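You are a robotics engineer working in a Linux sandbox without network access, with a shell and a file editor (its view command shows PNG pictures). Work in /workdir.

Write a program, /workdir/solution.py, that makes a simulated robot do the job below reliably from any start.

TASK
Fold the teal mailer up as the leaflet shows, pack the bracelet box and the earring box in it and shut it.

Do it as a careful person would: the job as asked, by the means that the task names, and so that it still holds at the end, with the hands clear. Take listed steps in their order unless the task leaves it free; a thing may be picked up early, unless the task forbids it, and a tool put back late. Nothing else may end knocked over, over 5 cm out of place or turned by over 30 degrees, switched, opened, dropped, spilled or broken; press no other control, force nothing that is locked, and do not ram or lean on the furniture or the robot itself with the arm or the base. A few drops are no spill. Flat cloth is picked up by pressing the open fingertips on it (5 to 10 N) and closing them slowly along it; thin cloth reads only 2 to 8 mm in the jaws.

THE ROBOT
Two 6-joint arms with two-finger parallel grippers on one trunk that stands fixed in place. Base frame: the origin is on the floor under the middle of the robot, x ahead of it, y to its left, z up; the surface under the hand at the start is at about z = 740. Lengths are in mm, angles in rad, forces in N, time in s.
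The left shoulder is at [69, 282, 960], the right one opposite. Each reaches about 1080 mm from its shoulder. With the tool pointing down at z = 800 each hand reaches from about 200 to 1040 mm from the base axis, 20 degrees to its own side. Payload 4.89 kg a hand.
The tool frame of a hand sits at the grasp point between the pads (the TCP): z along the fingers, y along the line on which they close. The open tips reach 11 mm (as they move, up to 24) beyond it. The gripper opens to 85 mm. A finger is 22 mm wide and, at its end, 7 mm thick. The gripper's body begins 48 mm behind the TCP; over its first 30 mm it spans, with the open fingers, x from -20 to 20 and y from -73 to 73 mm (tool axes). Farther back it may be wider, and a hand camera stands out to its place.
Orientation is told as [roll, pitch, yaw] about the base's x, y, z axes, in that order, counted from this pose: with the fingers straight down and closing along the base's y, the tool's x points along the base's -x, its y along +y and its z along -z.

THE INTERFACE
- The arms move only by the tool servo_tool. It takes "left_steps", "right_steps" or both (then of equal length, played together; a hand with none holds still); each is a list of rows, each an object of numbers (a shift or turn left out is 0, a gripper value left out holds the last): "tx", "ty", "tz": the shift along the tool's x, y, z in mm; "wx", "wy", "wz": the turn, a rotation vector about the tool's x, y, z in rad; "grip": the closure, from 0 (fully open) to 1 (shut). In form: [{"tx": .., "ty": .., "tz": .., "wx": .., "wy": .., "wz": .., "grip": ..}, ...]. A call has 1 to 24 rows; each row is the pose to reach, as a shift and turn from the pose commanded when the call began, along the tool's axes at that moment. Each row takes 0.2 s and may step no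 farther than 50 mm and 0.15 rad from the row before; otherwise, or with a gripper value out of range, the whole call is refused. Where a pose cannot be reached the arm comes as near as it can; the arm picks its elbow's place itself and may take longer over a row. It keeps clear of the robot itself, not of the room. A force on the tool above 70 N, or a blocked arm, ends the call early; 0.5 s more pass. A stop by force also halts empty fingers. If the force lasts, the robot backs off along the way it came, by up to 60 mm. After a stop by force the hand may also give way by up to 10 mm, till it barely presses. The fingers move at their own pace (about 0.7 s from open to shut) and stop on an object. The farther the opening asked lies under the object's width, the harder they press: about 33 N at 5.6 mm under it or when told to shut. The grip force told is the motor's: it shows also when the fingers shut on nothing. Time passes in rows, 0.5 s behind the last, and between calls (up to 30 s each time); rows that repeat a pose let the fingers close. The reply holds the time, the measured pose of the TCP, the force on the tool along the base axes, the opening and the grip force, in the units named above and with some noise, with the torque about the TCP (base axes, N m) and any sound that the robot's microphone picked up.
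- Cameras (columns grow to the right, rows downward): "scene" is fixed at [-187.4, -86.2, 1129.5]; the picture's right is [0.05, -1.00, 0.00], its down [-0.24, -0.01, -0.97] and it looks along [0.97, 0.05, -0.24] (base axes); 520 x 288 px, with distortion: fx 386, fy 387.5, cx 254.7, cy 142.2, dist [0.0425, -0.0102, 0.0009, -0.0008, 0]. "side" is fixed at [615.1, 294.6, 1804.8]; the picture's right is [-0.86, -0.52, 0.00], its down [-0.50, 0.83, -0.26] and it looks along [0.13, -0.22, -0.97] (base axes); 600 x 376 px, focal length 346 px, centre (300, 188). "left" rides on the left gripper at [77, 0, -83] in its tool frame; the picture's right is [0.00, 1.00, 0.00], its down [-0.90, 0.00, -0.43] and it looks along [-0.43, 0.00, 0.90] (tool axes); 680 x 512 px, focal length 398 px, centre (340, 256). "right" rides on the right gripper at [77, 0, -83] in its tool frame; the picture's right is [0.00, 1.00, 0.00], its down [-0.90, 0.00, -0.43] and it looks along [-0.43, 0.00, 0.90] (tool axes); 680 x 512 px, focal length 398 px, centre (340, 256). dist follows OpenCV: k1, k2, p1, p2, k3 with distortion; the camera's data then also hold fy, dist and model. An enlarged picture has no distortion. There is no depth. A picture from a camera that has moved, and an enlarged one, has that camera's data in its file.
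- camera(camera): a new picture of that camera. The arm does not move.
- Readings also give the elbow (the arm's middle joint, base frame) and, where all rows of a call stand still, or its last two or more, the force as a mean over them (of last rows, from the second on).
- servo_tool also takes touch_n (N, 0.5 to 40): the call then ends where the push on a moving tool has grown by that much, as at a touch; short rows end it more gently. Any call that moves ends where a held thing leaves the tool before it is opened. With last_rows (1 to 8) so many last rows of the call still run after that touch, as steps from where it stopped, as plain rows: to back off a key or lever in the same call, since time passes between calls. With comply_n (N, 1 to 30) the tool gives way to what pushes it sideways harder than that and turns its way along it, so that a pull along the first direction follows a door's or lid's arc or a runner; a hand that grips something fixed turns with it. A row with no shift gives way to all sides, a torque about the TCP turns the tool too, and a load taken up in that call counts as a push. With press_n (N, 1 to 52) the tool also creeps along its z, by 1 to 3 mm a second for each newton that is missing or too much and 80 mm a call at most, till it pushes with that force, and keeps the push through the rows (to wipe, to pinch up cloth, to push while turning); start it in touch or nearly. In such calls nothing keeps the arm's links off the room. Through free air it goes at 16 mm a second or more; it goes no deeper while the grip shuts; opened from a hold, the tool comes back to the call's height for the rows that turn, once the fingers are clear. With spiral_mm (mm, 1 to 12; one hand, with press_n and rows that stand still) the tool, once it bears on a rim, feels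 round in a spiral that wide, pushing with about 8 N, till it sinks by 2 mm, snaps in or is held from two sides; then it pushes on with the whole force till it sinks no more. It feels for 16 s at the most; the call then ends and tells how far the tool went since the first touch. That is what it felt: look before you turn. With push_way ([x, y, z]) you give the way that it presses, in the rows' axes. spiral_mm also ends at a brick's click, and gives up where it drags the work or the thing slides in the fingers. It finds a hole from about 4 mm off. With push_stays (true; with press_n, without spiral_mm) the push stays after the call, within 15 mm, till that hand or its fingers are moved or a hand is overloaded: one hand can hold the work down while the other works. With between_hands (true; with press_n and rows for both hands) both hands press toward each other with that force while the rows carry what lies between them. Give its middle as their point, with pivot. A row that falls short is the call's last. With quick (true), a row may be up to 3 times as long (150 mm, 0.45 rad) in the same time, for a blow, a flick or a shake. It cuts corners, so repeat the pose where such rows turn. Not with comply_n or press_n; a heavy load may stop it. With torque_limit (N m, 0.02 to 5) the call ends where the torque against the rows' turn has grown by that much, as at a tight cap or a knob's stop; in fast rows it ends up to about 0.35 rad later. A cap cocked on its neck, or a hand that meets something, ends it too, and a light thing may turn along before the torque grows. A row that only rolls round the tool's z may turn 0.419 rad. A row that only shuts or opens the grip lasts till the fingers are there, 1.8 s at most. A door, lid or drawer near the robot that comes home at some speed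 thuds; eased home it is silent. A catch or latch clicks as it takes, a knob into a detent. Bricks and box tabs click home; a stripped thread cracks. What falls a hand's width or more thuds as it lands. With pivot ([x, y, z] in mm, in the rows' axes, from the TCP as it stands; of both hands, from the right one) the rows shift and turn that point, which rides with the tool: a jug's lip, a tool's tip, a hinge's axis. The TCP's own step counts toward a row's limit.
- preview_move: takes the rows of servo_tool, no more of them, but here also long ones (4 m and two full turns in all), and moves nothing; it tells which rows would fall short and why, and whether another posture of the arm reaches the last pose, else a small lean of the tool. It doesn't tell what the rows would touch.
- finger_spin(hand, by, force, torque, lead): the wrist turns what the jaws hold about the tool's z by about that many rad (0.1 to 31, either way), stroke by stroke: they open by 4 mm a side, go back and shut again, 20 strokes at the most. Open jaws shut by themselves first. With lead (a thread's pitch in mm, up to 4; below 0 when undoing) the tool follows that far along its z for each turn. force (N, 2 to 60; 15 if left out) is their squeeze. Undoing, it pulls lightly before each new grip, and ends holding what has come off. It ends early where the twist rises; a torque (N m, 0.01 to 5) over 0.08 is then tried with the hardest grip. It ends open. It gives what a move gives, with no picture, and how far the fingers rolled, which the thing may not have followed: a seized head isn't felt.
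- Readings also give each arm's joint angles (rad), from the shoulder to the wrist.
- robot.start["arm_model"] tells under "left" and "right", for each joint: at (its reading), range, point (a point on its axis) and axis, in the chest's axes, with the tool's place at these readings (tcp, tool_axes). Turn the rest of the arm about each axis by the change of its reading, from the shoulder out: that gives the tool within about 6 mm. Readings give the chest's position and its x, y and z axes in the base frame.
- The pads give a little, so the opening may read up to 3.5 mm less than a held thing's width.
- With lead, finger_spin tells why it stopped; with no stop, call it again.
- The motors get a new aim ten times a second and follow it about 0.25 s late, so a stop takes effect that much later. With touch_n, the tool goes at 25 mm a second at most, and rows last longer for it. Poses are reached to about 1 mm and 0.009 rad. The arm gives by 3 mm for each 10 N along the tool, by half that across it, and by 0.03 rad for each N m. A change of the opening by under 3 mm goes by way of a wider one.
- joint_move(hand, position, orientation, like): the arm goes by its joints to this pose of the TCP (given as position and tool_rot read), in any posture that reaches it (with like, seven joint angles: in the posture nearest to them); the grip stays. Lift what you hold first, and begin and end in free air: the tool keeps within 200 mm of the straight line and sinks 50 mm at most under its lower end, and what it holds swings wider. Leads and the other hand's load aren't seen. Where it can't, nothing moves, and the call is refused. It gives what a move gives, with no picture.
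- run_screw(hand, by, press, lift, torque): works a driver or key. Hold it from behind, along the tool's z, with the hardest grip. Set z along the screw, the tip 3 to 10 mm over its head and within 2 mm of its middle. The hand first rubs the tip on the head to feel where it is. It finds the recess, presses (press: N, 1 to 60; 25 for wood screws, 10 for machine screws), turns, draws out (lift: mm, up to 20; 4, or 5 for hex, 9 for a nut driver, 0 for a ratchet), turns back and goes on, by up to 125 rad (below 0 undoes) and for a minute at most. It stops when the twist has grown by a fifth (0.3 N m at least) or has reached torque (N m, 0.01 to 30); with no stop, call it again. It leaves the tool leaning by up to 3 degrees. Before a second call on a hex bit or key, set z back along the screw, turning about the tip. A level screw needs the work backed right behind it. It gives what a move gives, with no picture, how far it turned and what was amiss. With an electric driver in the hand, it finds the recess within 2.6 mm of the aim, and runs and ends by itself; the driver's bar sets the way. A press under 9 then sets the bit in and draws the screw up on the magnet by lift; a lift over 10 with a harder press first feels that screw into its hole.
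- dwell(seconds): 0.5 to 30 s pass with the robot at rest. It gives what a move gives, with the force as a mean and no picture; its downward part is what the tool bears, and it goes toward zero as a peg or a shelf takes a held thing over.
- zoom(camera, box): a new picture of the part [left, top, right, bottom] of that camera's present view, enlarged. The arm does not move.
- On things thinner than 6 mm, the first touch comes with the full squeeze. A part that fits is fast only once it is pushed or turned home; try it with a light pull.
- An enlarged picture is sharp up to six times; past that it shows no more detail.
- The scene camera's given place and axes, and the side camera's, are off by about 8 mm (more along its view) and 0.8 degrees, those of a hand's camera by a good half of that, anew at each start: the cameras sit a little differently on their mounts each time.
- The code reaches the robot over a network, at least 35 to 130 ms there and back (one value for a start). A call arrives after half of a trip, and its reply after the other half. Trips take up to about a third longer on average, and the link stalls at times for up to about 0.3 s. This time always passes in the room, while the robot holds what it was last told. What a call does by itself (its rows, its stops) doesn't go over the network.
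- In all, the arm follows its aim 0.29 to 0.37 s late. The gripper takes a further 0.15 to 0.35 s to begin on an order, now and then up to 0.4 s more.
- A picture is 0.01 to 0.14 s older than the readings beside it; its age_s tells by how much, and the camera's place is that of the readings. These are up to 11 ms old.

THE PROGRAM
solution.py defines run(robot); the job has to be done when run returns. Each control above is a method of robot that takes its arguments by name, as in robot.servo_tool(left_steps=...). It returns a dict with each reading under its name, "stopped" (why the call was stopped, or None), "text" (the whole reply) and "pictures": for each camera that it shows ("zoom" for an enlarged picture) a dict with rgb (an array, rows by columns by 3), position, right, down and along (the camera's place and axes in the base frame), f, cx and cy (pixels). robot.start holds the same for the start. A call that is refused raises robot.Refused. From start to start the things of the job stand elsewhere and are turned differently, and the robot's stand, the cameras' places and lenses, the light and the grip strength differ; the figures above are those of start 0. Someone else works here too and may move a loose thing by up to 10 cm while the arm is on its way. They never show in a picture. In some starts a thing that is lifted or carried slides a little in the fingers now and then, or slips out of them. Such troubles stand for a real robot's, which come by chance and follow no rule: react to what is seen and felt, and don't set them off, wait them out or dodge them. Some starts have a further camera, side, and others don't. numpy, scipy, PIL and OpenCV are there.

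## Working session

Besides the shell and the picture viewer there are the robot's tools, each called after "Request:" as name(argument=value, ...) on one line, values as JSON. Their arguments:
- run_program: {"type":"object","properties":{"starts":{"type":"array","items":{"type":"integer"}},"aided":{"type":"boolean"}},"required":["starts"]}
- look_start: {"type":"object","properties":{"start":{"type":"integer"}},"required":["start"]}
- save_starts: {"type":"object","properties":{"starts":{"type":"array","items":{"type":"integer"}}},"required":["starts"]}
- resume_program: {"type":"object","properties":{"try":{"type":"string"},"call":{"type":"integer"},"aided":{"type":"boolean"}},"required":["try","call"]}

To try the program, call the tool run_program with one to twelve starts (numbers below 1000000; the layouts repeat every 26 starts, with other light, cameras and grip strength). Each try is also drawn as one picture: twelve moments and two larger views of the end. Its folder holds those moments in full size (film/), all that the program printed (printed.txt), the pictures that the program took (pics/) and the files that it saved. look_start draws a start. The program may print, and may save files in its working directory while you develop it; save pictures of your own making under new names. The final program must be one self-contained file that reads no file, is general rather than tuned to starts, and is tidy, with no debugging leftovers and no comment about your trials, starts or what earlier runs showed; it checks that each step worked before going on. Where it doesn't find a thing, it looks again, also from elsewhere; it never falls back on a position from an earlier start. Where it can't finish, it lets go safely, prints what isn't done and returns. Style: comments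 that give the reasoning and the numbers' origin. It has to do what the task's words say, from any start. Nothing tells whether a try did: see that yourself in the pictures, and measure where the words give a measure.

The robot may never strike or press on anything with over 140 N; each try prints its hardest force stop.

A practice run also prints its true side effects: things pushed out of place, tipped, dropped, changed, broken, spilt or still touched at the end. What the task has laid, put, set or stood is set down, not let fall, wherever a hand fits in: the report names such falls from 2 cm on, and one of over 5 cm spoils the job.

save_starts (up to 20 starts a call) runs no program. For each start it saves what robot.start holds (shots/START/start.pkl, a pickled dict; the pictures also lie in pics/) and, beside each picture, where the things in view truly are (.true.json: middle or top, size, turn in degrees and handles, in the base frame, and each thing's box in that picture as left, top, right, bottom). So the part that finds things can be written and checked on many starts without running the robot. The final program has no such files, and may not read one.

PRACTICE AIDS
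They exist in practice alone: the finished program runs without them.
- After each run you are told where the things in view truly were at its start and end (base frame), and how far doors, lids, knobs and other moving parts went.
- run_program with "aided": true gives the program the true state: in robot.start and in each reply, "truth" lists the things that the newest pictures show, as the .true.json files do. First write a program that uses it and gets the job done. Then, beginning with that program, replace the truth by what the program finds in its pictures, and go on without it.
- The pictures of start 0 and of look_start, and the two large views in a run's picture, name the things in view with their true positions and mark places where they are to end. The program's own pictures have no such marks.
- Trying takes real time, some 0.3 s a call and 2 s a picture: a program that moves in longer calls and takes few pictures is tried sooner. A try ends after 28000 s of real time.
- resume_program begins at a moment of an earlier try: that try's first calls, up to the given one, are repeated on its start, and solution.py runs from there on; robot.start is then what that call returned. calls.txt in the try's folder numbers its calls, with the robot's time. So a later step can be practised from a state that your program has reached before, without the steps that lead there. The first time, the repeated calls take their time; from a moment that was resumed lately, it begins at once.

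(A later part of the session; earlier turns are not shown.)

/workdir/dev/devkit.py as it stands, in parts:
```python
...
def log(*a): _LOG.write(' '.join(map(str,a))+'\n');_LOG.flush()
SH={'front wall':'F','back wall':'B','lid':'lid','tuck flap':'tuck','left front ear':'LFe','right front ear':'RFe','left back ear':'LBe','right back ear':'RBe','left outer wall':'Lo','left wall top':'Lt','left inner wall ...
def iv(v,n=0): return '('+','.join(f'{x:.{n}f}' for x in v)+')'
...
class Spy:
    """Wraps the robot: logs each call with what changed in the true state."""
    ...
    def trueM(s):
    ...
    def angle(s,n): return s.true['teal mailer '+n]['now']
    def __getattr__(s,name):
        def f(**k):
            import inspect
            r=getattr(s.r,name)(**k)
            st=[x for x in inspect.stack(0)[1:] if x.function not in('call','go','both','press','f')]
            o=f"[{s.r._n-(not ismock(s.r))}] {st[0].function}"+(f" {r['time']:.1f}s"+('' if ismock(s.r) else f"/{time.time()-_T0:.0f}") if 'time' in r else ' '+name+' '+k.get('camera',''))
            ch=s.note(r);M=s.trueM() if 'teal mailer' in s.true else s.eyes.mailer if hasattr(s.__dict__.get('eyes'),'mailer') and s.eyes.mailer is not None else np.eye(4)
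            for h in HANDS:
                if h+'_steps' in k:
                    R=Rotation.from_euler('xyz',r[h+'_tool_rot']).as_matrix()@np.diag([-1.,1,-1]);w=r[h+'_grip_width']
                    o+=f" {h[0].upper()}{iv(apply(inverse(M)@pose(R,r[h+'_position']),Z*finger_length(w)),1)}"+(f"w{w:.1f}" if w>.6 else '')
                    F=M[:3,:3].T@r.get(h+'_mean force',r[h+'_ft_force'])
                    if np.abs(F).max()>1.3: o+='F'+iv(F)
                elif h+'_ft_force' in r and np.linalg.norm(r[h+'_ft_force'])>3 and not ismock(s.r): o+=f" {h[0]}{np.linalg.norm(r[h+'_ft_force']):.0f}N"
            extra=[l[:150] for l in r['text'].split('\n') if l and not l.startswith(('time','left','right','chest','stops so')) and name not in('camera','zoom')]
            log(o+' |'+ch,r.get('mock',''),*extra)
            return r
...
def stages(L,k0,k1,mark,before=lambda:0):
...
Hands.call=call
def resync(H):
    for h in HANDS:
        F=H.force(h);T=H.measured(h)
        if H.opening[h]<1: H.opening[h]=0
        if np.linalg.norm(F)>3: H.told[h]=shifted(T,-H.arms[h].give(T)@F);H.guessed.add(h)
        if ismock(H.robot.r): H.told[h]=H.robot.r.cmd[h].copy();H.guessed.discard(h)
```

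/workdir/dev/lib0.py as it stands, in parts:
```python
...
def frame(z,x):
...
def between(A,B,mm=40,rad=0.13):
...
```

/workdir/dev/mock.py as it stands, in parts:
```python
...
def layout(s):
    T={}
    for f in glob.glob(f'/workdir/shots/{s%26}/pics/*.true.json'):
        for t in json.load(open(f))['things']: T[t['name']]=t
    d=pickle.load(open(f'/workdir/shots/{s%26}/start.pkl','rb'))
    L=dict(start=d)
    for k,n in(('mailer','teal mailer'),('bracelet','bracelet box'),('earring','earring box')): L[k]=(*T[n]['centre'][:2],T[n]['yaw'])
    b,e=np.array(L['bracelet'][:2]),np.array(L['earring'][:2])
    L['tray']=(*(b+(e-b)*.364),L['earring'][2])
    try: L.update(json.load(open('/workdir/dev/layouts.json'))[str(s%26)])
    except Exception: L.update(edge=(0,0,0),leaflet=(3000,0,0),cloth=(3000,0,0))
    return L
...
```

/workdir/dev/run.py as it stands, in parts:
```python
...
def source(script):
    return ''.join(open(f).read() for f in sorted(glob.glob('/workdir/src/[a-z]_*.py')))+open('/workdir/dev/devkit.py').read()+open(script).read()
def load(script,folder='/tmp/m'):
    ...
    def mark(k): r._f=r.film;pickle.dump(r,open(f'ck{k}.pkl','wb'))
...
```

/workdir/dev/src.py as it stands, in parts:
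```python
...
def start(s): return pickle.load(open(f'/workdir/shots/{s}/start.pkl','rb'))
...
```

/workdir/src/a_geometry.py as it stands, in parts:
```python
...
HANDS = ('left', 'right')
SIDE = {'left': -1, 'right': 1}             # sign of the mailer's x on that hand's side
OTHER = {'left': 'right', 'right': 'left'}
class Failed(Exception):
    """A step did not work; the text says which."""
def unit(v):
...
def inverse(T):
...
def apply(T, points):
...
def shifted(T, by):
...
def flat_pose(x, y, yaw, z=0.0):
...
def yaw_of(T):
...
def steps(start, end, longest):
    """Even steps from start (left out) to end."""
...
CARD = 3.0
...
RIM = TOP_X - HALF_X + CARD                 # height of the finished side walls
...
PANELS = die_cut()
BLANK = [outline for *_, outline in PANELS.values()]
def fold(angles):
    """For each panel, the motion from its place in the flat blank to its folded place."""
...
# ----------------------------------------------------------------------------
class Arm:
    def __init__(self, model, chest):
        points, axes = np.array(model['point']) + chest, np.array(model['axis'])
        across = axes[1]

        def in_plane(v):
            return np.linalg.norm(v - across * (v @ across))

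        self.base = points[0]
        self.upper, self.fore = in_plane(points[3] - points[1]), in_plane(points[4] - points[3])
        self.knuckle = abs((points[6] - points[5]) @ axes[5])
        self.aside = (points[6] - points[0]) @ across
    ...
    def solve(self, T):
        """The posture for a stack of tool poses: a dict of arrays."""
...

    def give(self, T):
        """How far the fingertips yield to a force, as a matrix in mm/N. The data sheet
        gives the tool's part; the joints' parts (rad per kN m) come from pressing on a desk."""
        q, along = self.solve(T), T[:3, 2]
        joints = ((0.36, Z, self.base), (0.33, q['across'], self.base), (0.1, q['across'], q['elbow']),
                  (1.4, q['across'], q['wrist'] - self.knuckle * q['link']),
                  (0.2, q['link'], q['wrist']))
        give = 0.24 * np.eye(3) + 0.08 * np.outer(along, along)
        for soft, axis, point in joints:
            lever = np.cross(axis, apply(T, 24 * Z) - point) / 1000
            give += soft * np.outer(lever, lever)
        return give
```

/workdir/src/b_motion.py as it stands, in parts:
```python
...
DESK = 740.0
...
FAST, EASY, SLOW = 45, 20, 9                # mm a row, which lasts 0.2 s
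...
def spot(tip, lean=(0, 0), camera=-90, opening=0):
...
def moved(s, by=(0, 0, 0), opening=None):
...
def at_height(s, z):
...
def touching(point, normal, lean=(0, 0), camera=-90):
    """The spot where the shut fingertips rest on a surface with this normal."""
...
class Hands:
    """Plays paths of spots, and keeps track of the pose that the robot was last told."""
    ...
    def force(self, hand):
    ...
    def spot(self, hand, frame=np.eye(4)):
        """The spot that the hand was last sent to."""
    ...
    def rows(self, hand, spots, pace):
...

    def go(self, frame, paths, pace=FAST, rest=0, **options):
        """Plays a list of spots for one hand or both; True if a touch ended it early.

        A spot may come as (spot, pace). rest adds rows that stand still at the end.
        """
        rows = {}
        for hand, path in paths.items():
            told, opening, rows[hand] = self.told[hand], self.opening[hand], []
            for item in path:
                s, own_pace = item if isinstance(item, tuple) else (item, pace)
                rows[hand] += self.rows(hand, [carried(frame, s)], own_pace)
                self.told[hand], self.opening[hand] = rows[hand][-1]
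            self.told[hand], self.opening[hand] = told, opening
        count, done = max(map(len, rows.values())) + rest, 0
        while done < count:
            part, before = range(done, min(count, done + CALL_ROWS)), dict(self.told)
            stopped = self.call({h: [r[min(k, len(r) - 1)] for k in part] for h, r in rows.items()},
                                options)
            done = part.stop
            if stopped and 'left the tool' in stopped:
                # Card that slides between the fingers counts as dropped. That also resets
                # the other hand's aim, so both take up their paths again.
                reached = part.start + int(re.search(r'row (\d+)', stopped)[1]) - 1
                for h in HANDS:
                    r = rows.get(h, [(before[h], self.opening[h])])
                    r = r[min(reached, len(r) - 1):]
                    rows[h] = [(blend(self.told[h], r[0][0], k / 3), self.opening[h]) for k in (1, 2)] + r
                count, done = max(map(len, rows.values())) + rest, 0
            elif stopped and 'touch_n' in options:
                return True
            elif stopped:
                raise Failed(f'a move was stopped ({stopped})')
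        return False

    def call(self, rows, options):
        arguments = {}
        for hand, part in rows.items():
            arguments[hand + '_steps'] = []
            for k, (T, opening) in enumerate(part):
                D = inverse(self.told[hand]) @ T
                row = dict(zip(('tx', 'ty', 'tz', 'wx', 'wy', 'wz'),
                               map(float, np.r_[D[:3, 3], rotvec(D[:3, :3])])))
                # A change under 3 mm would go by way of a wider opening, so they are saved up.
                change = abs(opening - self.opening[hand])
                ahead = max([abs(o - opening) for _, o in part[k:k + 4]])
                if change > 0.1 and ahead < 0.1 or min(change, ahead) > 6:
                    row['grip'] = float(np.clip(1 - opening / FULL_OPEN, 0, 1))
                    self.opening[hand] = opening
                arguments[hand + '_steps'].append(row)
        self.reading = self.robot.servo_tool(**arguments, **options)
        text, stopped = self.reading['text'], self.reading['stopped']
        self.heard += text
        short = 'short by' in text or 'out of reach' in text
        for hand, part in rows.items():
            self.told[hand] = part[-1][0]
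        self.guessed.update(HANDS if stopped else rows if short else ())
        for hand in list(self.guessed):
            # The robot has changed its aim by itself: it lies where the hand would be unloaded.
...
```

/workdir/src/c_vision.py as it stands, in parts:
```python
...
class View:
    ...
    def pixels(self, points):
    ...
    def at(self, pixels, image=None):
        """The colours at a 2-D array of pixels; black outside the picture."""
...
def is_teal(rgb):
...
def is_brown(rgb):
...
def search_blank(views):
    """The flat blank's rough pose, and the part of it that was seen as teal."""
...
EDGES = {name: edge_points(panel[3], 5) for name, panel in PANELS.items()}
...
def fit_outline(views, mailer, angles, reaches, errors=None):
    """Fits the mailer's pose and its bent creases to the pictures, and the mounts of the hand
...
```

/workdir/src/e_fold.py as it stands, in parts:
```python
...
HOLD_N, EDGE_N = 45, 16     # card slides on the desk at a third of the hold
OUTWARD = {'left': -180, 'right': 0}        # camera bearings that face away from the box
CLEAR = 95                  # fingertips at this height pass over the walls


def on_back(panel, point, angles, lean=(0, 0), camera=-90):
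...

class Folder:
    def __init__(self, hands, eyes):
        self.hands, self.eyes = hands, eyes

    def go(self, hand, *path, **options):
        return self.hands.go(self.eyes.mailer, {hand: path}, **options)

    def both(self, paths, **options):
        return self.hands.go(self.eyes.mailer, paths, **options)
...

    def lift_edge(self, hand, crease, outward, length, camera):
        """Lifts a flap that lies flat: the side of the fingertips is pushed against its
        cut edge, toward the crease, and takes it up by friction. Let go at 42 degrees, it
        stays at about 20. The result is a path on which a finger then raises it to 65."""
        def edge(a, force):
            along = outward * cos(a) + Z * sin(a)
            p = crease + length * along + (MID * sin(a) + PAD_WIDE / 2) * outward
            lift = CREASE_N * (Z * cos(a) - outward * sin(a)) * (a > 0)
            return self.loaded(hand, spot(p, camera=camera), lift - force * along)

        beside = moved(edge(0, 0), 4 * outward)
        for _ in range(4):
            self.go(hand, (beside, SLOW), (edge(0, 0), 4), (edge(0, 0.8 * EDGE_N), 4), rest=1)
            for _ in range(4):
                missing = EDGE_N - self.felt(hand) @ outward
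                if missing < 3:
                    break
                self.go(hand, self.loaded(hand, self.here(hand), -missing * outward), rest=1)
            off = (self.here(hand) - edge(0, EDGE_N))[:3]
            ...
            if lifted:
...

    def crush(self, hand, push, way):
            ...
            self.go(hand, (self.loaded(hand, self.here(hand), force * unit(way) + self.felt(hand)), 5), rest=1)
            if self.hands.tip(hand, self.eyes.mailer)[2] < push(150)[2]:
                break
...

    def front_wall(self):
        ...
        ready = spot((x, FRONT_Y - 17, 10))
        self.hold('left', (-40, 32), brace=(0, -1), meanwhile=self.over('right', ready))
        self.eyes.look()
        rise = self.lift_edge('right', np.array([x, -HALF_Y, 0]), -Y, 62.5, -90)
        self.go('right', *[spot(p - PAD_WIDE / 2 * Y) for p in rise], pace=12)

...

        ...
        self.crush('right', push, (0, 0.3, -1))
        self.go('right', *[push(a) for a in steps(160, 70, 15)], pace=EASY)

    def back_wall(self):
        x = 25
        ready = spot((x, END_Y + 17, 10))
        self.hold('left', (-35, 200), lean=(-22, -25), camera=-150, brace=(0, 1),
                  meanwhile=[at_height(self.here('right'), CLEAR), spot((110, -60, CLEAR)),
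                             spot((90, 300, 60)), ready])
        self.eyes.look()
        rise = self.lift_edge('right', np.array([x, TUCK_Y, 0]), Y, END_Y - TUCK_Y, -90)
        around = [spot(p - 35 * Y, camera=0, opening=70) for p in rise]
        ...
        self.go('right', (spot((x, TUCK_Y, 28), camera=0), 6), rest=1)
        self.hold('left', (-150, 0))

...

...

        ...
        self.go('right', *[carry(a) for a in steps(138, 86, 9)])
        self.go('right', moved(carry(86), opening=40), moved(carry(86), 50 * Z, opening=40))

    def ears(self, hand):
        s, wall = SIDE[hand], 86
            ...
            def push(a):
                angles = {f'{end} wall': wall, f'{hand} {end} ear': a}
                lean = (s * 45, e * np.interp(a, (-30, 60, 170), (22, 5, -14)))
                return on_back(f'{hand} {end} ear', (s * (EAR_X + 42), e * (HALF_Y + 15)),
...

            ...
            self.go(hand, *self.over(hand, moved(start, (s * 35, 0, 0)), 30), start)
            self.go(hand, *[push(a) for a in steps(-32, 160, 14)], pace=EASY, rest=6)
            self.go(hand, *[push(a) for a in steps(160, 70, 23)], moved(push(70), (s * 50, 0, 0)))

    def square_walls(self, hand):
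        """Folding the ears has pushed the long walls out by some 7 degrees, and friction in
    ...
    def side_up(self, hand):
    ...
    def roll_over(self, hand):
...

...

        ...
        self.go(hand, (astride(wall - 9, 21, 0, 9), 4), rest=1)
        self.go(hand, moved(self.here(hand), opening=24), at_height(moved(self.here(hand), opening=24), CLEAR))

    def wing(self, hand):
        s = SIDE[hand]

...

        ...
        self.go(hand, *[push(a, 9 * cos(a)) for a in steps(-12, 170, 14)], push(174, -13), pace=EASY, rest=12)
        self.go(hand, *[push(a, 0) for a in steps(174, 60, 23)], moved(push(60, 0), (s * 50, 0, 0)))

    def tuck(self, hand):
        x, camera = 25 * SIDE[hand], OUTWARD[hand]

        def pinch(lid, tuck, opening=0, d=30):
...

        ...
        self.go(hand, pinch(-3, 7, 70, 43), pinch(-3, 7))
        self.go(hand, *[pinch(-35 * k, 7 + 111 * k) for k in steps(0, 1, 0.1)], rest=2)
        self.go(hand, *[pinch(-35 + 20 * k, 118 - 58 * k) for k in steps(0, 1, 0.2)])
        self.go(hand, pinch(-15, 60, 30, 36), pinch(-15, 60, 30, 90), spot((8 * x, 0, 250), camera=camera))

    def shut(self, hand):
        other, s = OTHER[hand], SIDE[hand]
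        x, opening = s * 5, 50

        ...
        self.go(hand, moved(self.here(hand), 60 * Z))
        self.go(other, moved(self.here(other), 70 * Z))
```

View /workdir/dev/a.png

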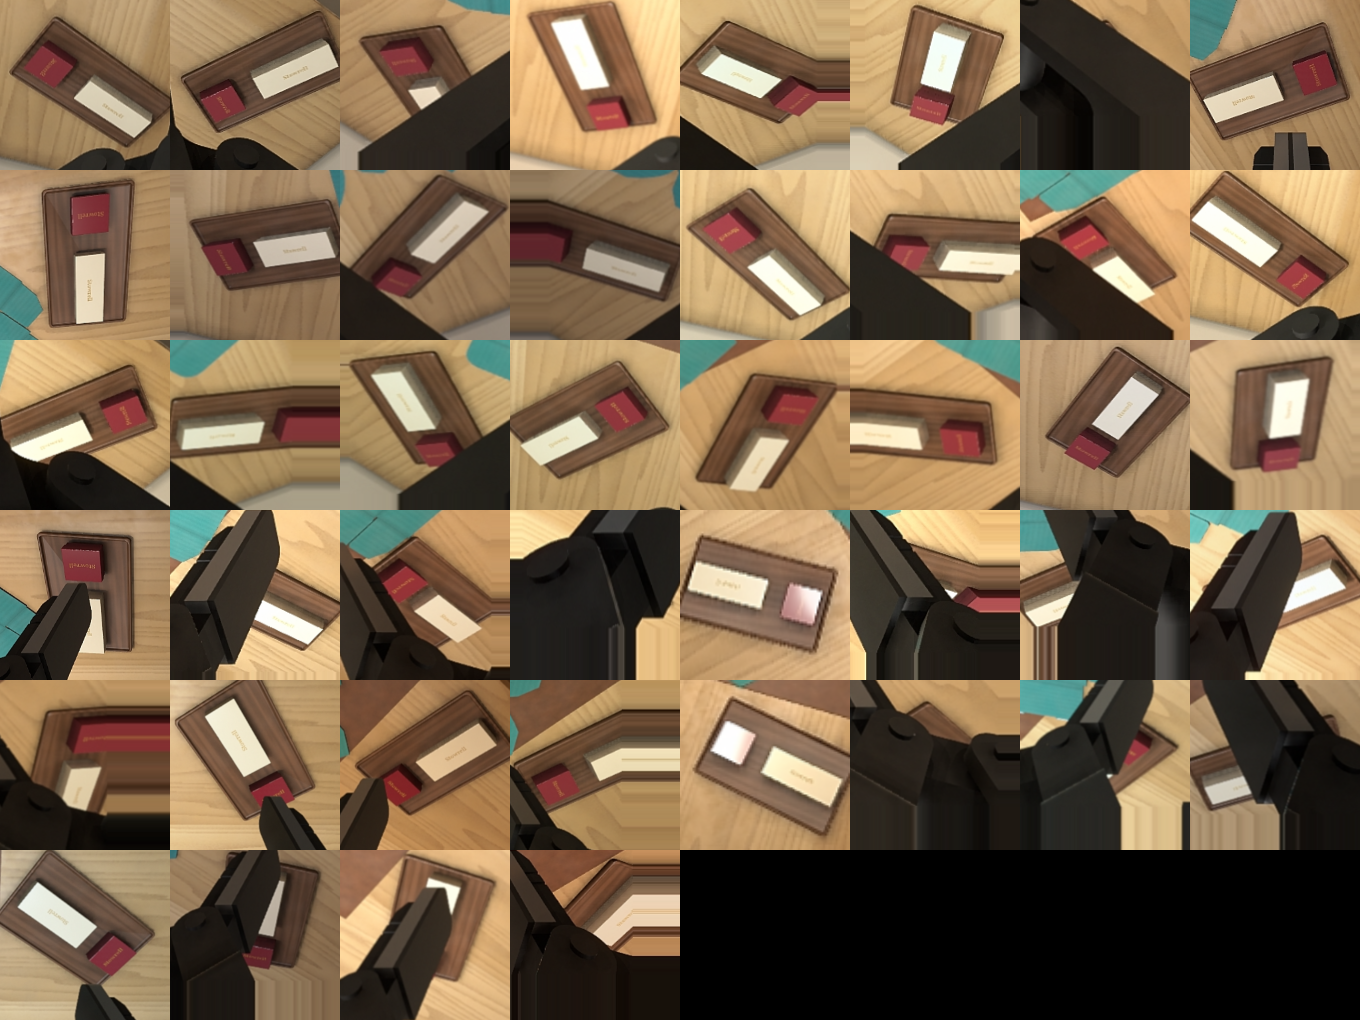

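```bash
cd /workdir && python - <<'E'
import json
L=json.load(open('dev/layouts.json'));L['22']['edge']=[255,0,0];L['22']['cloth']=[722,-135,0];json.dump(L,open('dev/layouts.json','w'))
f='src/a_geometry.py';s=open(f).read()
s=s.replace('''    def give(self, T):''','''    def balls(self, T):
        """Centres of balls that enclose the hand, the wrist and the forearm."""
        q = self.solve(T)
        knuckle = q['wrist'] - self.knuckle * q['link']
        joint = knuckle - self.aside * q['across']
        hand = [T[..., :3, :3] @ p + T[..., :3, 3] for p in (-15 * Z, -80 * Z, -160 * Z, 80 * X - 96 * Z)]
        return np.stack(hand + [q['wrist'], knuckle]
                        + [joint + (q['elbow'] - joint) * k / 4 for k in range(5)], -2)

    def margin(self, T):
        """How far tool poses are from what the arm cannot do; a degree counts as 2 mm."""
        q = self.solve(T)
        return np.min([q['slack'], q['span'] - 180, 2 * (self.ranges[-1, 1] - np.abs(q['roll'])),
                       200 * (q['upright'] - 0.3)], 0)

    def give(self, T):''').replace('''class Arm:
''','''class Arm:
    RADII = np.array([25, 45, 42, 32, 55, 55, 58, 45, 45, 50, 60])

''')
open(f,'w').write(s)
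f='src/b_motion.py';s=open(f).read()
s=s.replace("def go(self, frame, paths, pace=FAST, rest=0, **options):","def go(self, frame, paths, pace=FAST, rest=0, carrying=False):").replace("True if a touch ended it early","True if what is carried was lost")
s=s.replace('''for h, r in rows.items()},
                                options)
''','''for h, r in rows.items()})
''').replace('''            if stopped and 'left the tool' in stopped:
''','''            if stopped and 'left the tool' in stopped:
                if carrying:
                    return True
''').replace('''            elif stopped and 'touch_n' in options:
                return True
''','').replace("def call(self, rows, options)","def call(self, rows)").replace("(**arguments, **options)","(**arguments)")
s+='''
    def apart(self, poses):
        """The gap between the two arms, for a stack of tool poses of each."""
        left, right = (self.arms[hand].balls(poses[hand]) for hand in HANDS)
        gaps = np.linalg.norm(left[..., None, :] - right[..., None, :, :], axis=-1)
        return (gaps - Arm.RADII - Arm.RADII[:, None]).min((-1, -2))
'''
open(f,'w').write(s)
f='dev/devkit.py';s=open(f).read()
a=s.index('_REC=[]');b=s.index('def resync');s=s[:a]+s[b:];open(f,'w').write(s)

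f='src/e_fold.py';s=open(f).read()
a=s.index('class Folder');b=s.index('    def lift_edge')
s=s[:a]+'''class Worker:
    """Moves the hands in the mailer's frame."""

    def __init__(self, hands, eyes):
        self.hands, self.eyes = hands, eyes

    def go(self, hand, *path, **options):
        return self.hands.go(self.eyes.mailer, {hand: path}, **options)

    def loaded(self, hand, s, push):
        return self.hands.loaded(self.eyes.mailer, hand, s, push)

    def here(self, hand):
        return self.hands.spot(hand, self.eyes.mailer)

    def felt(self, hand):
        return self.eyes.mailer[:3, :3].T @ self.hands.force(hand)

    def over(self, hand, goal, height=CLEAR):
        """A path up to a height, across, and down to the goal."""
        here = self.here(hand)
        return [at_height(here, max(height, here[2])), at_height(goal, max(height, goal[2])), goal]

    def look(self, hands=HANDS):
        """From above the front corners, the cameras see the foot of two walls each."""
        paths = {h: self.over(h, VANTAGE[h], max(CLEAR, self.here(h)[2])) for h in hands}
        self.hands.go(self.eyes.mailer, paths, rest=1)
        self.eyes.look(hands)


class Folder(Worker):
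    def press(self, hand, point, lean=None, camera=None, height=CLEAR, brace=(0, 0), top=CARD):
        """Pins the card to the desk. brace is the direction in which the hand leans against
        a push that is to come."""
        lean = (22 * SIDE[hand], 0) if lean is None else lean
        camera = OUTWARD[hand] if camera is None else camera
        down = touching(np.r_[point, top - 1], Z, lean, camera)
        push = np.r_[np.multiply(brace, EDGE_N / 2), -HOLD_N]
        self.go(hand, *self.over(hand, moved(down, 6 * Z), height),
                (down, 6), (self.loaded(hand, down, -0.7 * HOLD_N * Z), 7))
        for _ in range(3):
            missing = push + self.felt(hand)
            if np.linalg.norm(missing) < 4:
                return
            self.go(hand, self.loaded(hand, self.here(hand), 0.9 * missing), rest=1)

    def hold(self, hand, point, **how):
        """Looks, pins the card, and makes sure that it was not moved in between."""
        for _ in range(3):
            self.look()
            self.press(hand, point, **how)
            if self.eyes.look([OTHER[hand]]) < 6:
                return
        raise Failed('the mailer would not lie still')

'''+s[b:]
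s=s.replace('''over the walls
''','''over the walls
VANTAGE = {hand: spot((125 * s, -65, 180), (14 * s, -14), 45 * s - 90) for hand, s in SIDE.items()}
''',1)
s=s.replace('''        self.hold('left', (-40, 32), brace=(0, -1), meanwhile=self.over('right', ready))
        self.eyes.look()
''','''        self.hold('left', (-40, 32), brace=(0, -1))
        self.go('right', *self.over('right', ready, 30))
''').replace('''brace=(0, 1),
                  meanwhile=[at_height(self.here('right'), CLEAR), spot((110, -60, CLEAR)),
                             spot((90, 300, 60)), ready])
        self.eyes.look()
''','''brace=(0, 1), height=120)
        self.go('right', spot((130, 60, 140)), spot((90, 300, 60)), ready)
''').replace("self.hold('left', (-150, 0)","self.press('left', (-150, 0)")
s=s.replace('''steps(160, 70, 15)], pace=EASY)
''','''steps(160, 70, 15)], pace=EASY)
        self.eyes.expect({'front wall': 86, 'left front ear': -18, 'right front ear': -18})
''').replace('''50 * Z, opening=40))
''','''50 * Z, opening=40))
        self.eyes.expect({'back wall': 88, 'left back ear': -18, 'right back ear': -18, 'lid': -3, 'tuck flap': 7})
''').replace("push(150)[2]","push(152)[2]").replace("(22, 5, -14)","(14, 4, -14)").replace("steps(-32, 160, 14)], pace=EASY, rest=6","steps(-32, 163, 14)], pace=EASY, rest=9").replace('''steps(160, 70, 23)], moved(push(70), (s * 50, 0, 0)))
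''','''steps(163, 70, 24)], moved(push(70), (s * 50, 0, 0)))
            self.eyes.expect({f'{hand} {end} ear': 86})
''').replace('''opening=24), CLEAR))
''','''opening=24), CLEAR))
        self.eyes.expect({f'{hand} outer wall': 90, f'{hand} wall top': 84, f'{hand} inner wall': 96})
''').replace('''moved(push(60, 0), (s * 50, 0, 0)))
''','''moved(push(60, 0), (s * 50, 0, 0)))
        self.eyes.expect({f'{hand} lid wing': 98})
''')
s=s.replace('''[pinch(-35 * k, 7 + 111 * k) for k in steps(0, 1, 0.1)], rest=2)''','''[pinch(-42 * k, 7 + 93 * k) for k in steps(0, 1, 0.1)], rest=8)''').replace("pinch(-35 + 20 * k, 118 - 58 * k)","pinch(-42 + 25 * k, 100 - 45 * k)").replace('''pinch(-15, 60, 30, 36), pinch(-15, 60, 30, 90), spot((8 * x, 0, 250), camera=camera))
''','''pinch(-17, 55, 30, 36), pinch(-17, 55, 30, 90), spot((5 * x, -40, 250), camera=camera))
        self.eyes.expect({'lid': -15, 'tuck flap': 55})
''').replace('''        self.go(other, moved(self.here(other), 70 * Z))
''','''        self.eyes.expect({'lid': 90, 'tuck flap': 90, 'left lid wing': 92, 'right lid wing': 92})
''').replace("other, s = OTHER[hand], SIDE[hand]\n        x, opening = s * 5, 50","x, opening = 5 * SIDE[hand], 50")
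open(f,'w').write(s)
E
cat > src/d_seeing.py <<'E'


# ----------------------------------------------------------------------------
# Keeping track of the mailer.
# ----------------------------------------------------------------------------
SURVEY_HEIGHT = 345         # the fingertips pass over the leaflet, which is 265 tall


class Eyes:
    def __init__(self, robot, hands):
        self.robot, self.hands = robot, hands
        self.errors = {hand: np.zeros(8) for hand in HANDS}
        self.mailer, self.angles, self.views = None, {}, []

    def view(self, camera):
        picture = self.robot.camera(camera=camera)['pictures'][camera]
        return View(picture, camera, self.errors.get(camera, np.zeros(8)))

    def look_round(self, middle):
        """Each hand looks outward, ahead and inward from high above a point of the desk."""
        views, world = [], np.eye(4)
        paths = {h: [at_height(moved(self.hands.spot(h), opening=0), DESK + SURVEY_HEIGHT)] for h in HANDS}
        for bearing, lean in ((-60, 0), (10, 24), (110, 0)):
            for hand, arm in self.hands.arms.items():
                tip = middle + (-120, -200 * SIDE[hand], SURVEY_HEIGHT)
                out = (tip - arm.base) * (1, 1, 0)
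                tip += unit(out) * np.clip(np.linalg.norm(out), 450, 800) - out
                paths[hand].append(spot(tip, (-lean, 0), SIDE[hand] * bearing - 180))
            self.hands.go(world, paths, rest=1)
            views += [self.view(hand) for hand in HANDS]
            paths = {hand: [] for hand in HANDS}
        return views

    def survey(self):
        """Finds the blank, and by its outline learns how the cameras really sit."""
        blank, teal = search_blank([View(p) for p in self.robot.start['pictures'].values()])
        for elsewhere in (0, -300, 300, 0):
            middle = apply(blank, MIDDLE) if teal > 0.2 else np.array([650, elsewhere, DESK])
            views = self.look_round(middle)
            blank, teal = search_blank(views)
            if np.linalg.norm(apply(blank, MIDDLE) - middle) < 80:
                errors = dict(self.errors)
                blank, _, fits = fit_outline(views, blank, {}, (30, 20, 10, 5, 3, 3), errors)
                if fits > 0.8:
                    self.mailer, self.errors = blank, errors
                    return views
        raise Failed('the flat mailer was not found')

    def expect(self, angles):
        self.angles.update(angles)

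    def look(self, hands=HANDS):
        """Measures the mailer anew; the result is how far its floor's corners have moved."""
        self.views, before = [self.view(hand) for hand in hands], self.mailer
        mailer, angles, fits = fit_outline(self.views, self.mailer, self.angles, (16, 10, 6, 4, 3))
        self.fits = fits
        if fits < 0.6:
            mailer, angles, fits = max(
                [(mailer, angles, fits)]
                + [fit_outline(self.views, guess, self.angles, (30, 20, 16, 10, 6, 4, 3))
                   for guess in guesses(self.views, self.mailer, self.angles)], key=lambda fit: fit[2])
        self.fits = fits
        self.mailer, self.angles = mailer, angles
        return np.linalg.norm(apply(mailer, BLANK[0]) - apply(before, BLANK[0]), axis=1).max()
E
cat >> src/c_vision.py <<'E'


def guesses(views, mailer, angles):
    """Where a mailer that has been pushed away may be: for each turn, the shift that puts
    the most of it on teal."""
    placed = fold(angles)
    points = np.concatenate([apply(placed[name], 0.85 * EDGES[name][0][::5] + 0.15 * panel[3].mean(0))
                             for name, panel in PANELS.items()])
    shifts = np.mgrid[-120:121:12, -120:121:12, :1].reshape(3, -1).T
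    found = []
    for yaw in range(-45, 46, 9):
        turned = mailer @ flat_pose(0, 0, yaw)
        seen = [view.at(view.pixels(apply(turned, points) + shifts[:, None])) for view in views]
        score = sum(is_teal(rgb).sum(1) - 3 * is_brown(rgb).sum(1) for rgb in seen)
        found.append((score.max(), yaw, shifted(turned, shifts[score.argmax()])))
    return [T for *_, T in sorted(found)[-4:]]
E
cat >> dev/devkit.py <<'E'
_look=Eyes.look
def look(s,hands=HANDS):
    exp=dict(s.angles);M0=s.mailer;t=time.time();r=_look(s,hands);spy=s.robot;o=''
    T={n:spy.angle(n) for n in s.angles if 'teal mailer '+n in spy.true}
    if 'teal mailer' in spy.true:
        D=inverse(spy.trueM())@s.mailer;o=f'err{iv([*D[:2,3],yaw_of(D)],1)} '+' '.join(f"{SH[n]}={a:.0f}/{T[n]:.0f}" for n,a in s.angles.items() if n in T and abs(a-T[n])>4)
    else: o=iv([*s.mailer[:2,3],yaw_of(s.mailer)],1)+' '+' '.join(f"{SH[n]}={a:.0f}" for n,a in s.angles.items() if abs(a-spy.shown.get(n,0))>2.5);spy.shown.update(s.angles)
    log(f'   look {s.fits:.2f} moved {r:.1f}',o)
    import json
    open('looks.txt','a').write(json.dumps(dict(n=spy.r._n,hands=list(hands),pos=[v.nominal[:3,3].tolist() for v in s.views],M0=M0.tolist(),M=s.mailer.tolist(),exp=exp,got=s.angles,true=T,trueM=spy.trueM().tolist() if 'teal mailer' in spy.true else None,errors={h:e.tolist() for h,e in s.errors.items()}))+'\n')
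    return r
Eyes.look=look
E
sed -i "s/            log(o+' |'+ch,r.get('mock',''),\*extra)/            if name!='camera' or ch: log(o+' |'+ch,r.get('mock',''),*extra)/" dev/devkit.py
cat > dev/t1.py <<'E'
MOCK=dict(start=16);K0=0;K1=99
def run(robot,k0=K0,k1=K1,mark=lambda k:0):
    spy=Spy(robot);H=Hands(spy);E=Eyes(spy,H);spy.eyes=E;f=Folder(H,E);resync(H)
    if k0: E.mailer,E.angles,E.errors=robot.state
    def mk(k): robot.state=E.mailer,E.angles,E.errors;mark(k)
    REC=[];_c=H.call
    def call(rows):
        if E.mailer is not None: REC.append({h:[inverse(E.mailer)@T for T,o in rows.get(h,[(H.told[h],0)]*len(next(iter(rows.values()))))] for h in HANDS})
        return _c(rows)
    H.call=call
    def s2(): f.hold('right',(30,-8));f.ears('left')
    def s3(): f.hold('left',(-30,-8),brace=(1,0));f.ears('right')
    def s4(): f.square_walls('right');f.look(['right']);f.side_up('right')
    def s5(): f.roll_over('right')
    def s6(): f.hold('right',(30,-8),brace=(-1,0));f.side_up('left')
    def s7(): f.roll_over('left')
    def s8(): f.look(['left']);f.wing('left')
    def s9(): f.hold('left',(-102,-10),top=RIM-4.5);f.wing('right')
    def s10(): f.tuck('right')
    def s11(): f.hold('left',(-102,-10),top=RIM-4.5);f.shut('right');f.look()
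    stages([E.survey,f.front_wall,f.back_wall,s2,s3,s4,s5,s6,s7,s8,s9,s10,s11],k0,k1,mk)
    pickle.dump({h:np.concatenate([r[h] for r in REC]) for h in HANDS},open('rec.pkl','wb'))
E
python dev/run.py dev/t1.py | grep -vE '^\[[0-9]+\] (press|look|look_round|lift_edge) .*\| +$' | cut -c1-170
```

```text
--- stage 0
--- stage 1
   look 1.00 moved 0.1 err(-0.1,0.2,-0.0) 
[13] hold 17.0s L(-39.7,32.5,6.2)F(-1,-1,31) | 
[14] hold 18.0s L(-39.6,32.1,6.0)F(-0,6,44) | 
   look 0.99 moved 0.1 err(-0.1,0.1,0.0) 
[16] front_wall 20.5s R(34.4,-140.5,9.4) | 
[18] lift_edge 24.5s R(34.4,-121.6,40.0)F(1,-12,5) | F=40 
[19] lift_edge 25.5s R(34.0,-139.4,37.1) | F=14 
[20] front_wall 28.1s R(34.1,-101.3,40.6)F(-0,-7,4) | F=64 
[21] front_wall 29.9s R(34.8,-32.0,38.7)F(-0,-6,2) | F=138 
[22] crush 31.1s R(34.8,-31.2,36.3)F(-0,-1,8) | F=140 LFe=-2 RFe=-2 
[23] crush 32.3s R(34.8,-30.2,33.9)F(-0,-3,15) | F=142 LFe=-4 RFe=-4 
[24] crush 33.3s R(34.8,-29.8,32.6)F(-0,-6,24) | 
[25] crush 34.3s R(34.8,-29.5,32.0)F(0,-9,31) | LFe=-6 RFe=-6 
[26] crush 35.3s R(34.8,-29.5,31.7)F(-0,-11,36) | 
[27] crush 38.9s R(34.8,-29.9,31.4)F(-0,-12,35) | F=144 LFe=-8 RFe=-8 
[28] front_wall 40.7s R(34.2,-88.9,42.3) | F=87 LFe=-0 RFe=-0 
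--- stage 2
[29] look 43.5s L(-125.8,-64.0,179.7) R(124.3,-64.6,179.4) | teal(565,-188,742,-90,0) 
   look 0.99 moved 1.6 err(-0.0,0.1,0.0) 
[32] hold 47.3s L(-34.1,200.6,8.6)F(1,0,32) | 
[33] hold 48.3s L(-34.1,200.9,8.3)F(1,-6,43) | 
   look 0.99 moved 0.2 err(-0.1,0.2,0.0) 
[35] back_wall 52.0s R(24.4,316.5,10.0) | 
[38] lift_edge 56.8s R(24.2,298.1,37.0)F(1,15,7) | tuck=41 
[39] lift_edge 57.8s R(23.8,314.9,33.8) | tuck=16 
[40] back_wall 62.8s R(24.1,234.6,40.3)w70.4F(-1,5,-0) | tuck=64 
[41] back_wall 64.2s R(24.3,244.5,31.7)w2.7F(1,-2,8) | tuck=89 
[42] back_wall 67.6s L(-150.2,0.5,6.1)F(0,-1,33) | 
[43] back_wall 68.6s L(-150.1,0.6,5.9)F(0,0,44) | 
[44] back_wall 73.2s R(24.4,-74.9,152.8)w2.7F(-1,-2,5) | B=133 lid=8 tuck=-51 
[45] back_wall 76.0s L(-30.4,31.4,41.4)F(-0,1,3) | B=137 lid=2 tuck=-49 
[46] crush 77.2s L(-30.3,29.9,38.5)F(0,1,8) | B=141 lid=-3 LBe=-2 RBe=-2 
[47] crush 78.4s L(-30.2,28.9,36.7)F(0,4,18) | B=142 lid=-5 tuck=-47 LBe=-4 RBe=-4 
[48] crush 79.6s L(-30.0,28.5,35.9)F(-0,6,26) | 
[49] crush 80.6s L(-29.8,28.5,35.3)F(0,8,32) | LBe=-6 RBe=-6 
[50] crush 81.6s L(-29.8,28.3,34.8)F(-0,9,36) | lid=-7 
[51] crush 85.2s L(-29.7,28.7,34.6)F(0,10,35) | 
[52] back_wall 88.4s L(-150.1,-0.0,6.1)F(-0,-1,33) | B=137 lid=2 tuck=-49 LBe=-0 RBe=-0 
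[53] back_wall 89.4s L(-150.0,0.0,5.9)F(0,0,43) | 
[54] back_wall 91.2s R(24.3,74.1,214.2)w2.7F(-3,0,8) | B=85 tuck=3 
[55] back_wall 92.4s R(25.0,72.9,260.0)w40.0 | lid=0 tuck=1 
--- stage 3
   look 0.99 moved 1.0 err(-0.0,0.1,0.0) tuck=7/1
[59] hold 98.4s R(30.2,-8.4,6.2)F(-1,-2,34) | 
[60] hold 99.4s R(30.2,-8.5,5.9)F(-0,-1,44) | 
   look 1.00 moved 0.4 err(0.2,0.1,-0.1) tuck=7/1
[62] ears 102.5s L(-122.4,97.7,14.2) | 
[63] ears 107.7s L(-58.5,39.3,18.1) | B=75 LBe=158 
[64] ears 109.5s L(-169.1,27.6,19.3) | LBe=91 
[65] ears 111.3s L(-123.3,-95.8,14.3) | 
[66] ears 116.5s L(-59.3,-37.5,19.0)F(-1,1,0) | F=78 LFe=156 
[67] ears 118.3s L(-169.3,-25.6,18.6) | LFe=90 
--- stage 4
   look 0.99 moved 0.4 err(0.1,0.2,0.0) F=88/78 LFe=86/90 LBe=87/91 tuck=7/1
[71] hold 124.7s L(-29.8,-7.5,6.2)F(-1,-1,31) | 
[72] hold 125.7s L(-29.7,-7.5,5.8)F(-7,0,43) | 
   look 1.00 moved 0.6 err(-0.2,0.1,0.1) F=88/78 LFe=86/90 LBe=87/91 tuck=7/1
[74] ears 128.8s R(123.1,97.0,14.1) | 
[75] ears 134.0s R(59.2,38.8,18.7)F(2,-1,1) | RBe=157 right_cam>RFe
[76] ears 135.8s R(168.5,26.7,18.3) | RBe=91 right_cam>RFe
[77] ears 137.6s R(122.2,-97.0,14.5) | 
[78] ears 142.8s R(58.6,-37.7,18.7) | RFe=157 
[79] ears 144.6s R(168.0,-25.6,18.4) | RFe=91 
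--- stage 5
[80] square_walls 150.0s R(77.9,128.2,264.5) | F=87 
[81] square_walls 154.6s R(224.2,0.1,264.5) | B=86 left_coup>lid
   look 1.00 moved 0.3 err(-0.3,0.1,0.2) LFe=86/90 RFe=86/91 LBe=87/91 RBe=86/91 tuck=7/1
[84] side_up 159.9s R(244.3,0.5,10.2) | 
[86] lift_edge 163.7s R(224.4,0.6,41.6)F(14,1,8) | Rt=11 Ri=30 
[87] lift_edge 164.7s R(242.2,0.1,37.5) | Rt=0 Ri=8 
[88] side_up 167.3s R(203.9,0.3,40.5)F(4,0,2) | Rt=23 Ri=42 
[89] side_up 171.3s R(243.5,0.8,9.7) | Rt=5 Ri=17 
[90] side_up 176.7s R(111.4,0.4,81.2)F(2,-0,-0) | Ro=79 Rt=10 Ri=20 
--- stage 6
[91] roll_over 180.1s R(84.7,0.2,33.9)w32.3F(-1,0,5) | Ro=89 Rt=99 Ri=45 
[92] roll_over 181.9s R(95.0,0.1,32.6)w9.5F(-0,1,1) | Ri=80  heard: a click
[93] roll_over 183.3s R(94.8,0.0,22.9)w9.6F(-1,0,3) | 
[94] roll_over 184.5s R(94.6,0.8,95.3)w24.0 | 
--- stage 7
   look 0.97 moved 0.4 err(-0.1,0.4,0.1) LFe=86/90 LBe=86/91 tuck=7/1 Rt=84/99 Ri=96/80
[98] hold 190.5s R(30.1,-8.2,6.2)F(-1,-1,34) | 
[99] hold 191.5s R(30.1,-8.2,5.8)F(6,-1,44) | 
   look 1.00 moved 0.9 err(0.2,0.1,-0.2) LFe=86/90 LBe=86/91 tuck=7/1 Rt=84/99 Ri=96/80
[101] side_up 194.0s L(-245.3,1.7,10.8) | 
[104] lift_edge 199.0s L(-223.5,1.5,42.8)F(-14,0,9) | Lt=11 Li=31 
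[105] lift_edge 200.0s L(-242.9,1.4,37.8) | Lt=0 Li=9 
[106] side_up 202.6s L(-204.6,1.2,41.4)F(-4,0,2) | Lt=24 Li=41 
[107] side_up 206.6s L(-244.6,1.1,9.9) | Lt=6 Li=17 
[108] side_up 212.0s L(-111.6,0.4,80.7)F(-2,0,-0) | Lo=79 Lt=10 Li=19 
--- stage 8
[109] roll_over 215.4s L(-84.7,0.9,33.7)w32.3F(1,-0,5) | LBe=89 Lo=89 Lt=99 Li=46 
[110] roll_over 217.2s L(-94.9,0.9,31.8)w9.5F(2,1,2) | Li=80  heard: a click
[111] roll_over 218.6s L(-94.9,1.0,22.4)w9.6F(1,0,3) | 
[112] roll_over 219.8s L(-94.6,-0.1,94.3)w24.0 | 
--- stage 9
   look 0.98 moved 0.3 err(0.4,0.3,-0.1) tuck=7/1 Ro=85/90 Rt=84/99 Ri=96/80 Lt=84/99 Li=96/80
[115] wing 225.7s L(-124.8,98.4,103.1) | 
[116] wing 231.1s L(-51.5,61.8,114.3)F(-3,-4,0) | lid=-13 Lw=167 right_coup>lid
[117] wing 232.3s L(-51.4,61.9,114.3)F(-3,-4,-0) | 
[118] wing 234.3s L(-164.7,41.1,114.8) | lid=-1 Lw=99 
--- stage 10
   look 0.97 moved 0.7 err(0.1,0.4,0.1) tuck=7/1 Rt=83/99 Ri=96/80 Lt=84/99 Li=96/80
[122] hold 240.5s L(-101.9,-9.9,63.2)F(0,-1,30) | 
[123] hold 241.5s L(-101.8,-9.9,62.8)F(0,-0,43) | 
   look 0.99 moved 0.7 err(-0.4,0.3,0.2) tuck=7/1 Rt=83/99 Ri=96/80 Lt=84/99 Li=96/80 Lw=93/99
[125] wing 244.8s R(124.7,98.9,101.7) | Lo=90 
[126] wing 250.2s R(52.6,58.4,116.3)F(4,-4,1) | teal(568,-188,746,-88,3) lid=-13 Rw=161 
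[127] wing 251.4s R(52.5,58.1,116.2)F(4,-4,1) | 
[128] wing 253.4s R(164.2,35.0,114.0) | teal(568,-189,742,-88,0) lid=-1 Rw=96 
--- stage 11
[129] tuck 258.0s R(25.3,77.3,213.6)w70.0 | 
[130] tuck 259.0s R(25.3,77.0,213.3)w2.7 | tuck=5 
[131] tuck 263.4s R(25.4,124.6,168.4)w2.7F(-3,-0,5) | lid=-39 tuck=97 
[132] tuck 265.0s R(25.5,89.5,201.7)w2.7 | lid=-15 tuck=54 
[133] tuck 267.2s R(121.5,-45.5,249.9) | tuck=51 
--- stage 12
   look 0.97 moved 6.4 err(0.0,0.4,-0.1) tuck=55/51 Rt=83/99 Ri=96/80 Lt=83/99 Li=96/80
[137] hold 273.2s L(-102.1,-9.5,63.0)F(0,-1,30) | 
[138] hold 274.2s L(-102.0,-9.5,62.7)F(-0,-0,42) | 
   look 0.98 moved 0.5 err(-0.4,0.5,-0.0) tuck=55/51 Rt=83/99 Ri=96/80 Lt=83/99 Li=96/80 Lw=94/99
[140] shut 277.3s R(5.3,150.2,200.3)w50.0 | 
[141] shut 278.5s R(5.1,92.6,205.0)w50.0 | B=89 lid=-7 
[142] shut 279.7s R(5.0,43.6,190.0)w50.0F(1,0,3) | B=91 lid=9 tuck=66 
[143] shut 280.9s R(4.9,4.5,163.9)w50.2F(2,-3,6) | lid=29 tuck=79 
[144] shut 281.9s R(5.0,-12.6,136.3)w50.3F(2,-4,5) | B=87 lid=50 tuck=94 
[145] shut 282.9s R(5.0,-21.7,111.4)w50.5F(2,-9,5) | lid=65 tuck=102 
[146] shut 283.7s R(5.1,-28.2,92.9)w50.4F(2,-6,3) | lid=75 tuck=100 
[147] shut 284.5s R(5.1,-32.7,76.0)w50.3F(1,-6,2) | lid=84 tuck=95 
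[148] shut 285.5s R(4.6,-31.1,75.3)w62.1 | F=85 lid=80 tuck=92 
[149] shut 286.5s R(4.6,-34.0,72.6)w62.0F(0,-0,4) | lid=87 tuck=89 
[150] shut 287.5s R(4.6,-41.7,68.6)w62.2F(-0,4,8) | B=91 lid=91 
[151] shut 291.3s R(4.7,-41.7,68.6)w62.2F(0,4,8) | 
[152] shut 292.3s R(4.3,-43.7,125.6)w62.0 | 
[153] look 294.9s L(-126.4,-64.6,179.6) R(123.7,-63.7,179.4) | teal(567,-189,741,-88,0) 
   look 0.98 moved 1.6 err(-0.1,0.4,0.0) LBe=85/90 lid=85/91 Rt=82/99 Ri=96/80 Lt=83/99 Li=96/80 Lw=92/99

58s real, sim 0..295s, peak 49N
```

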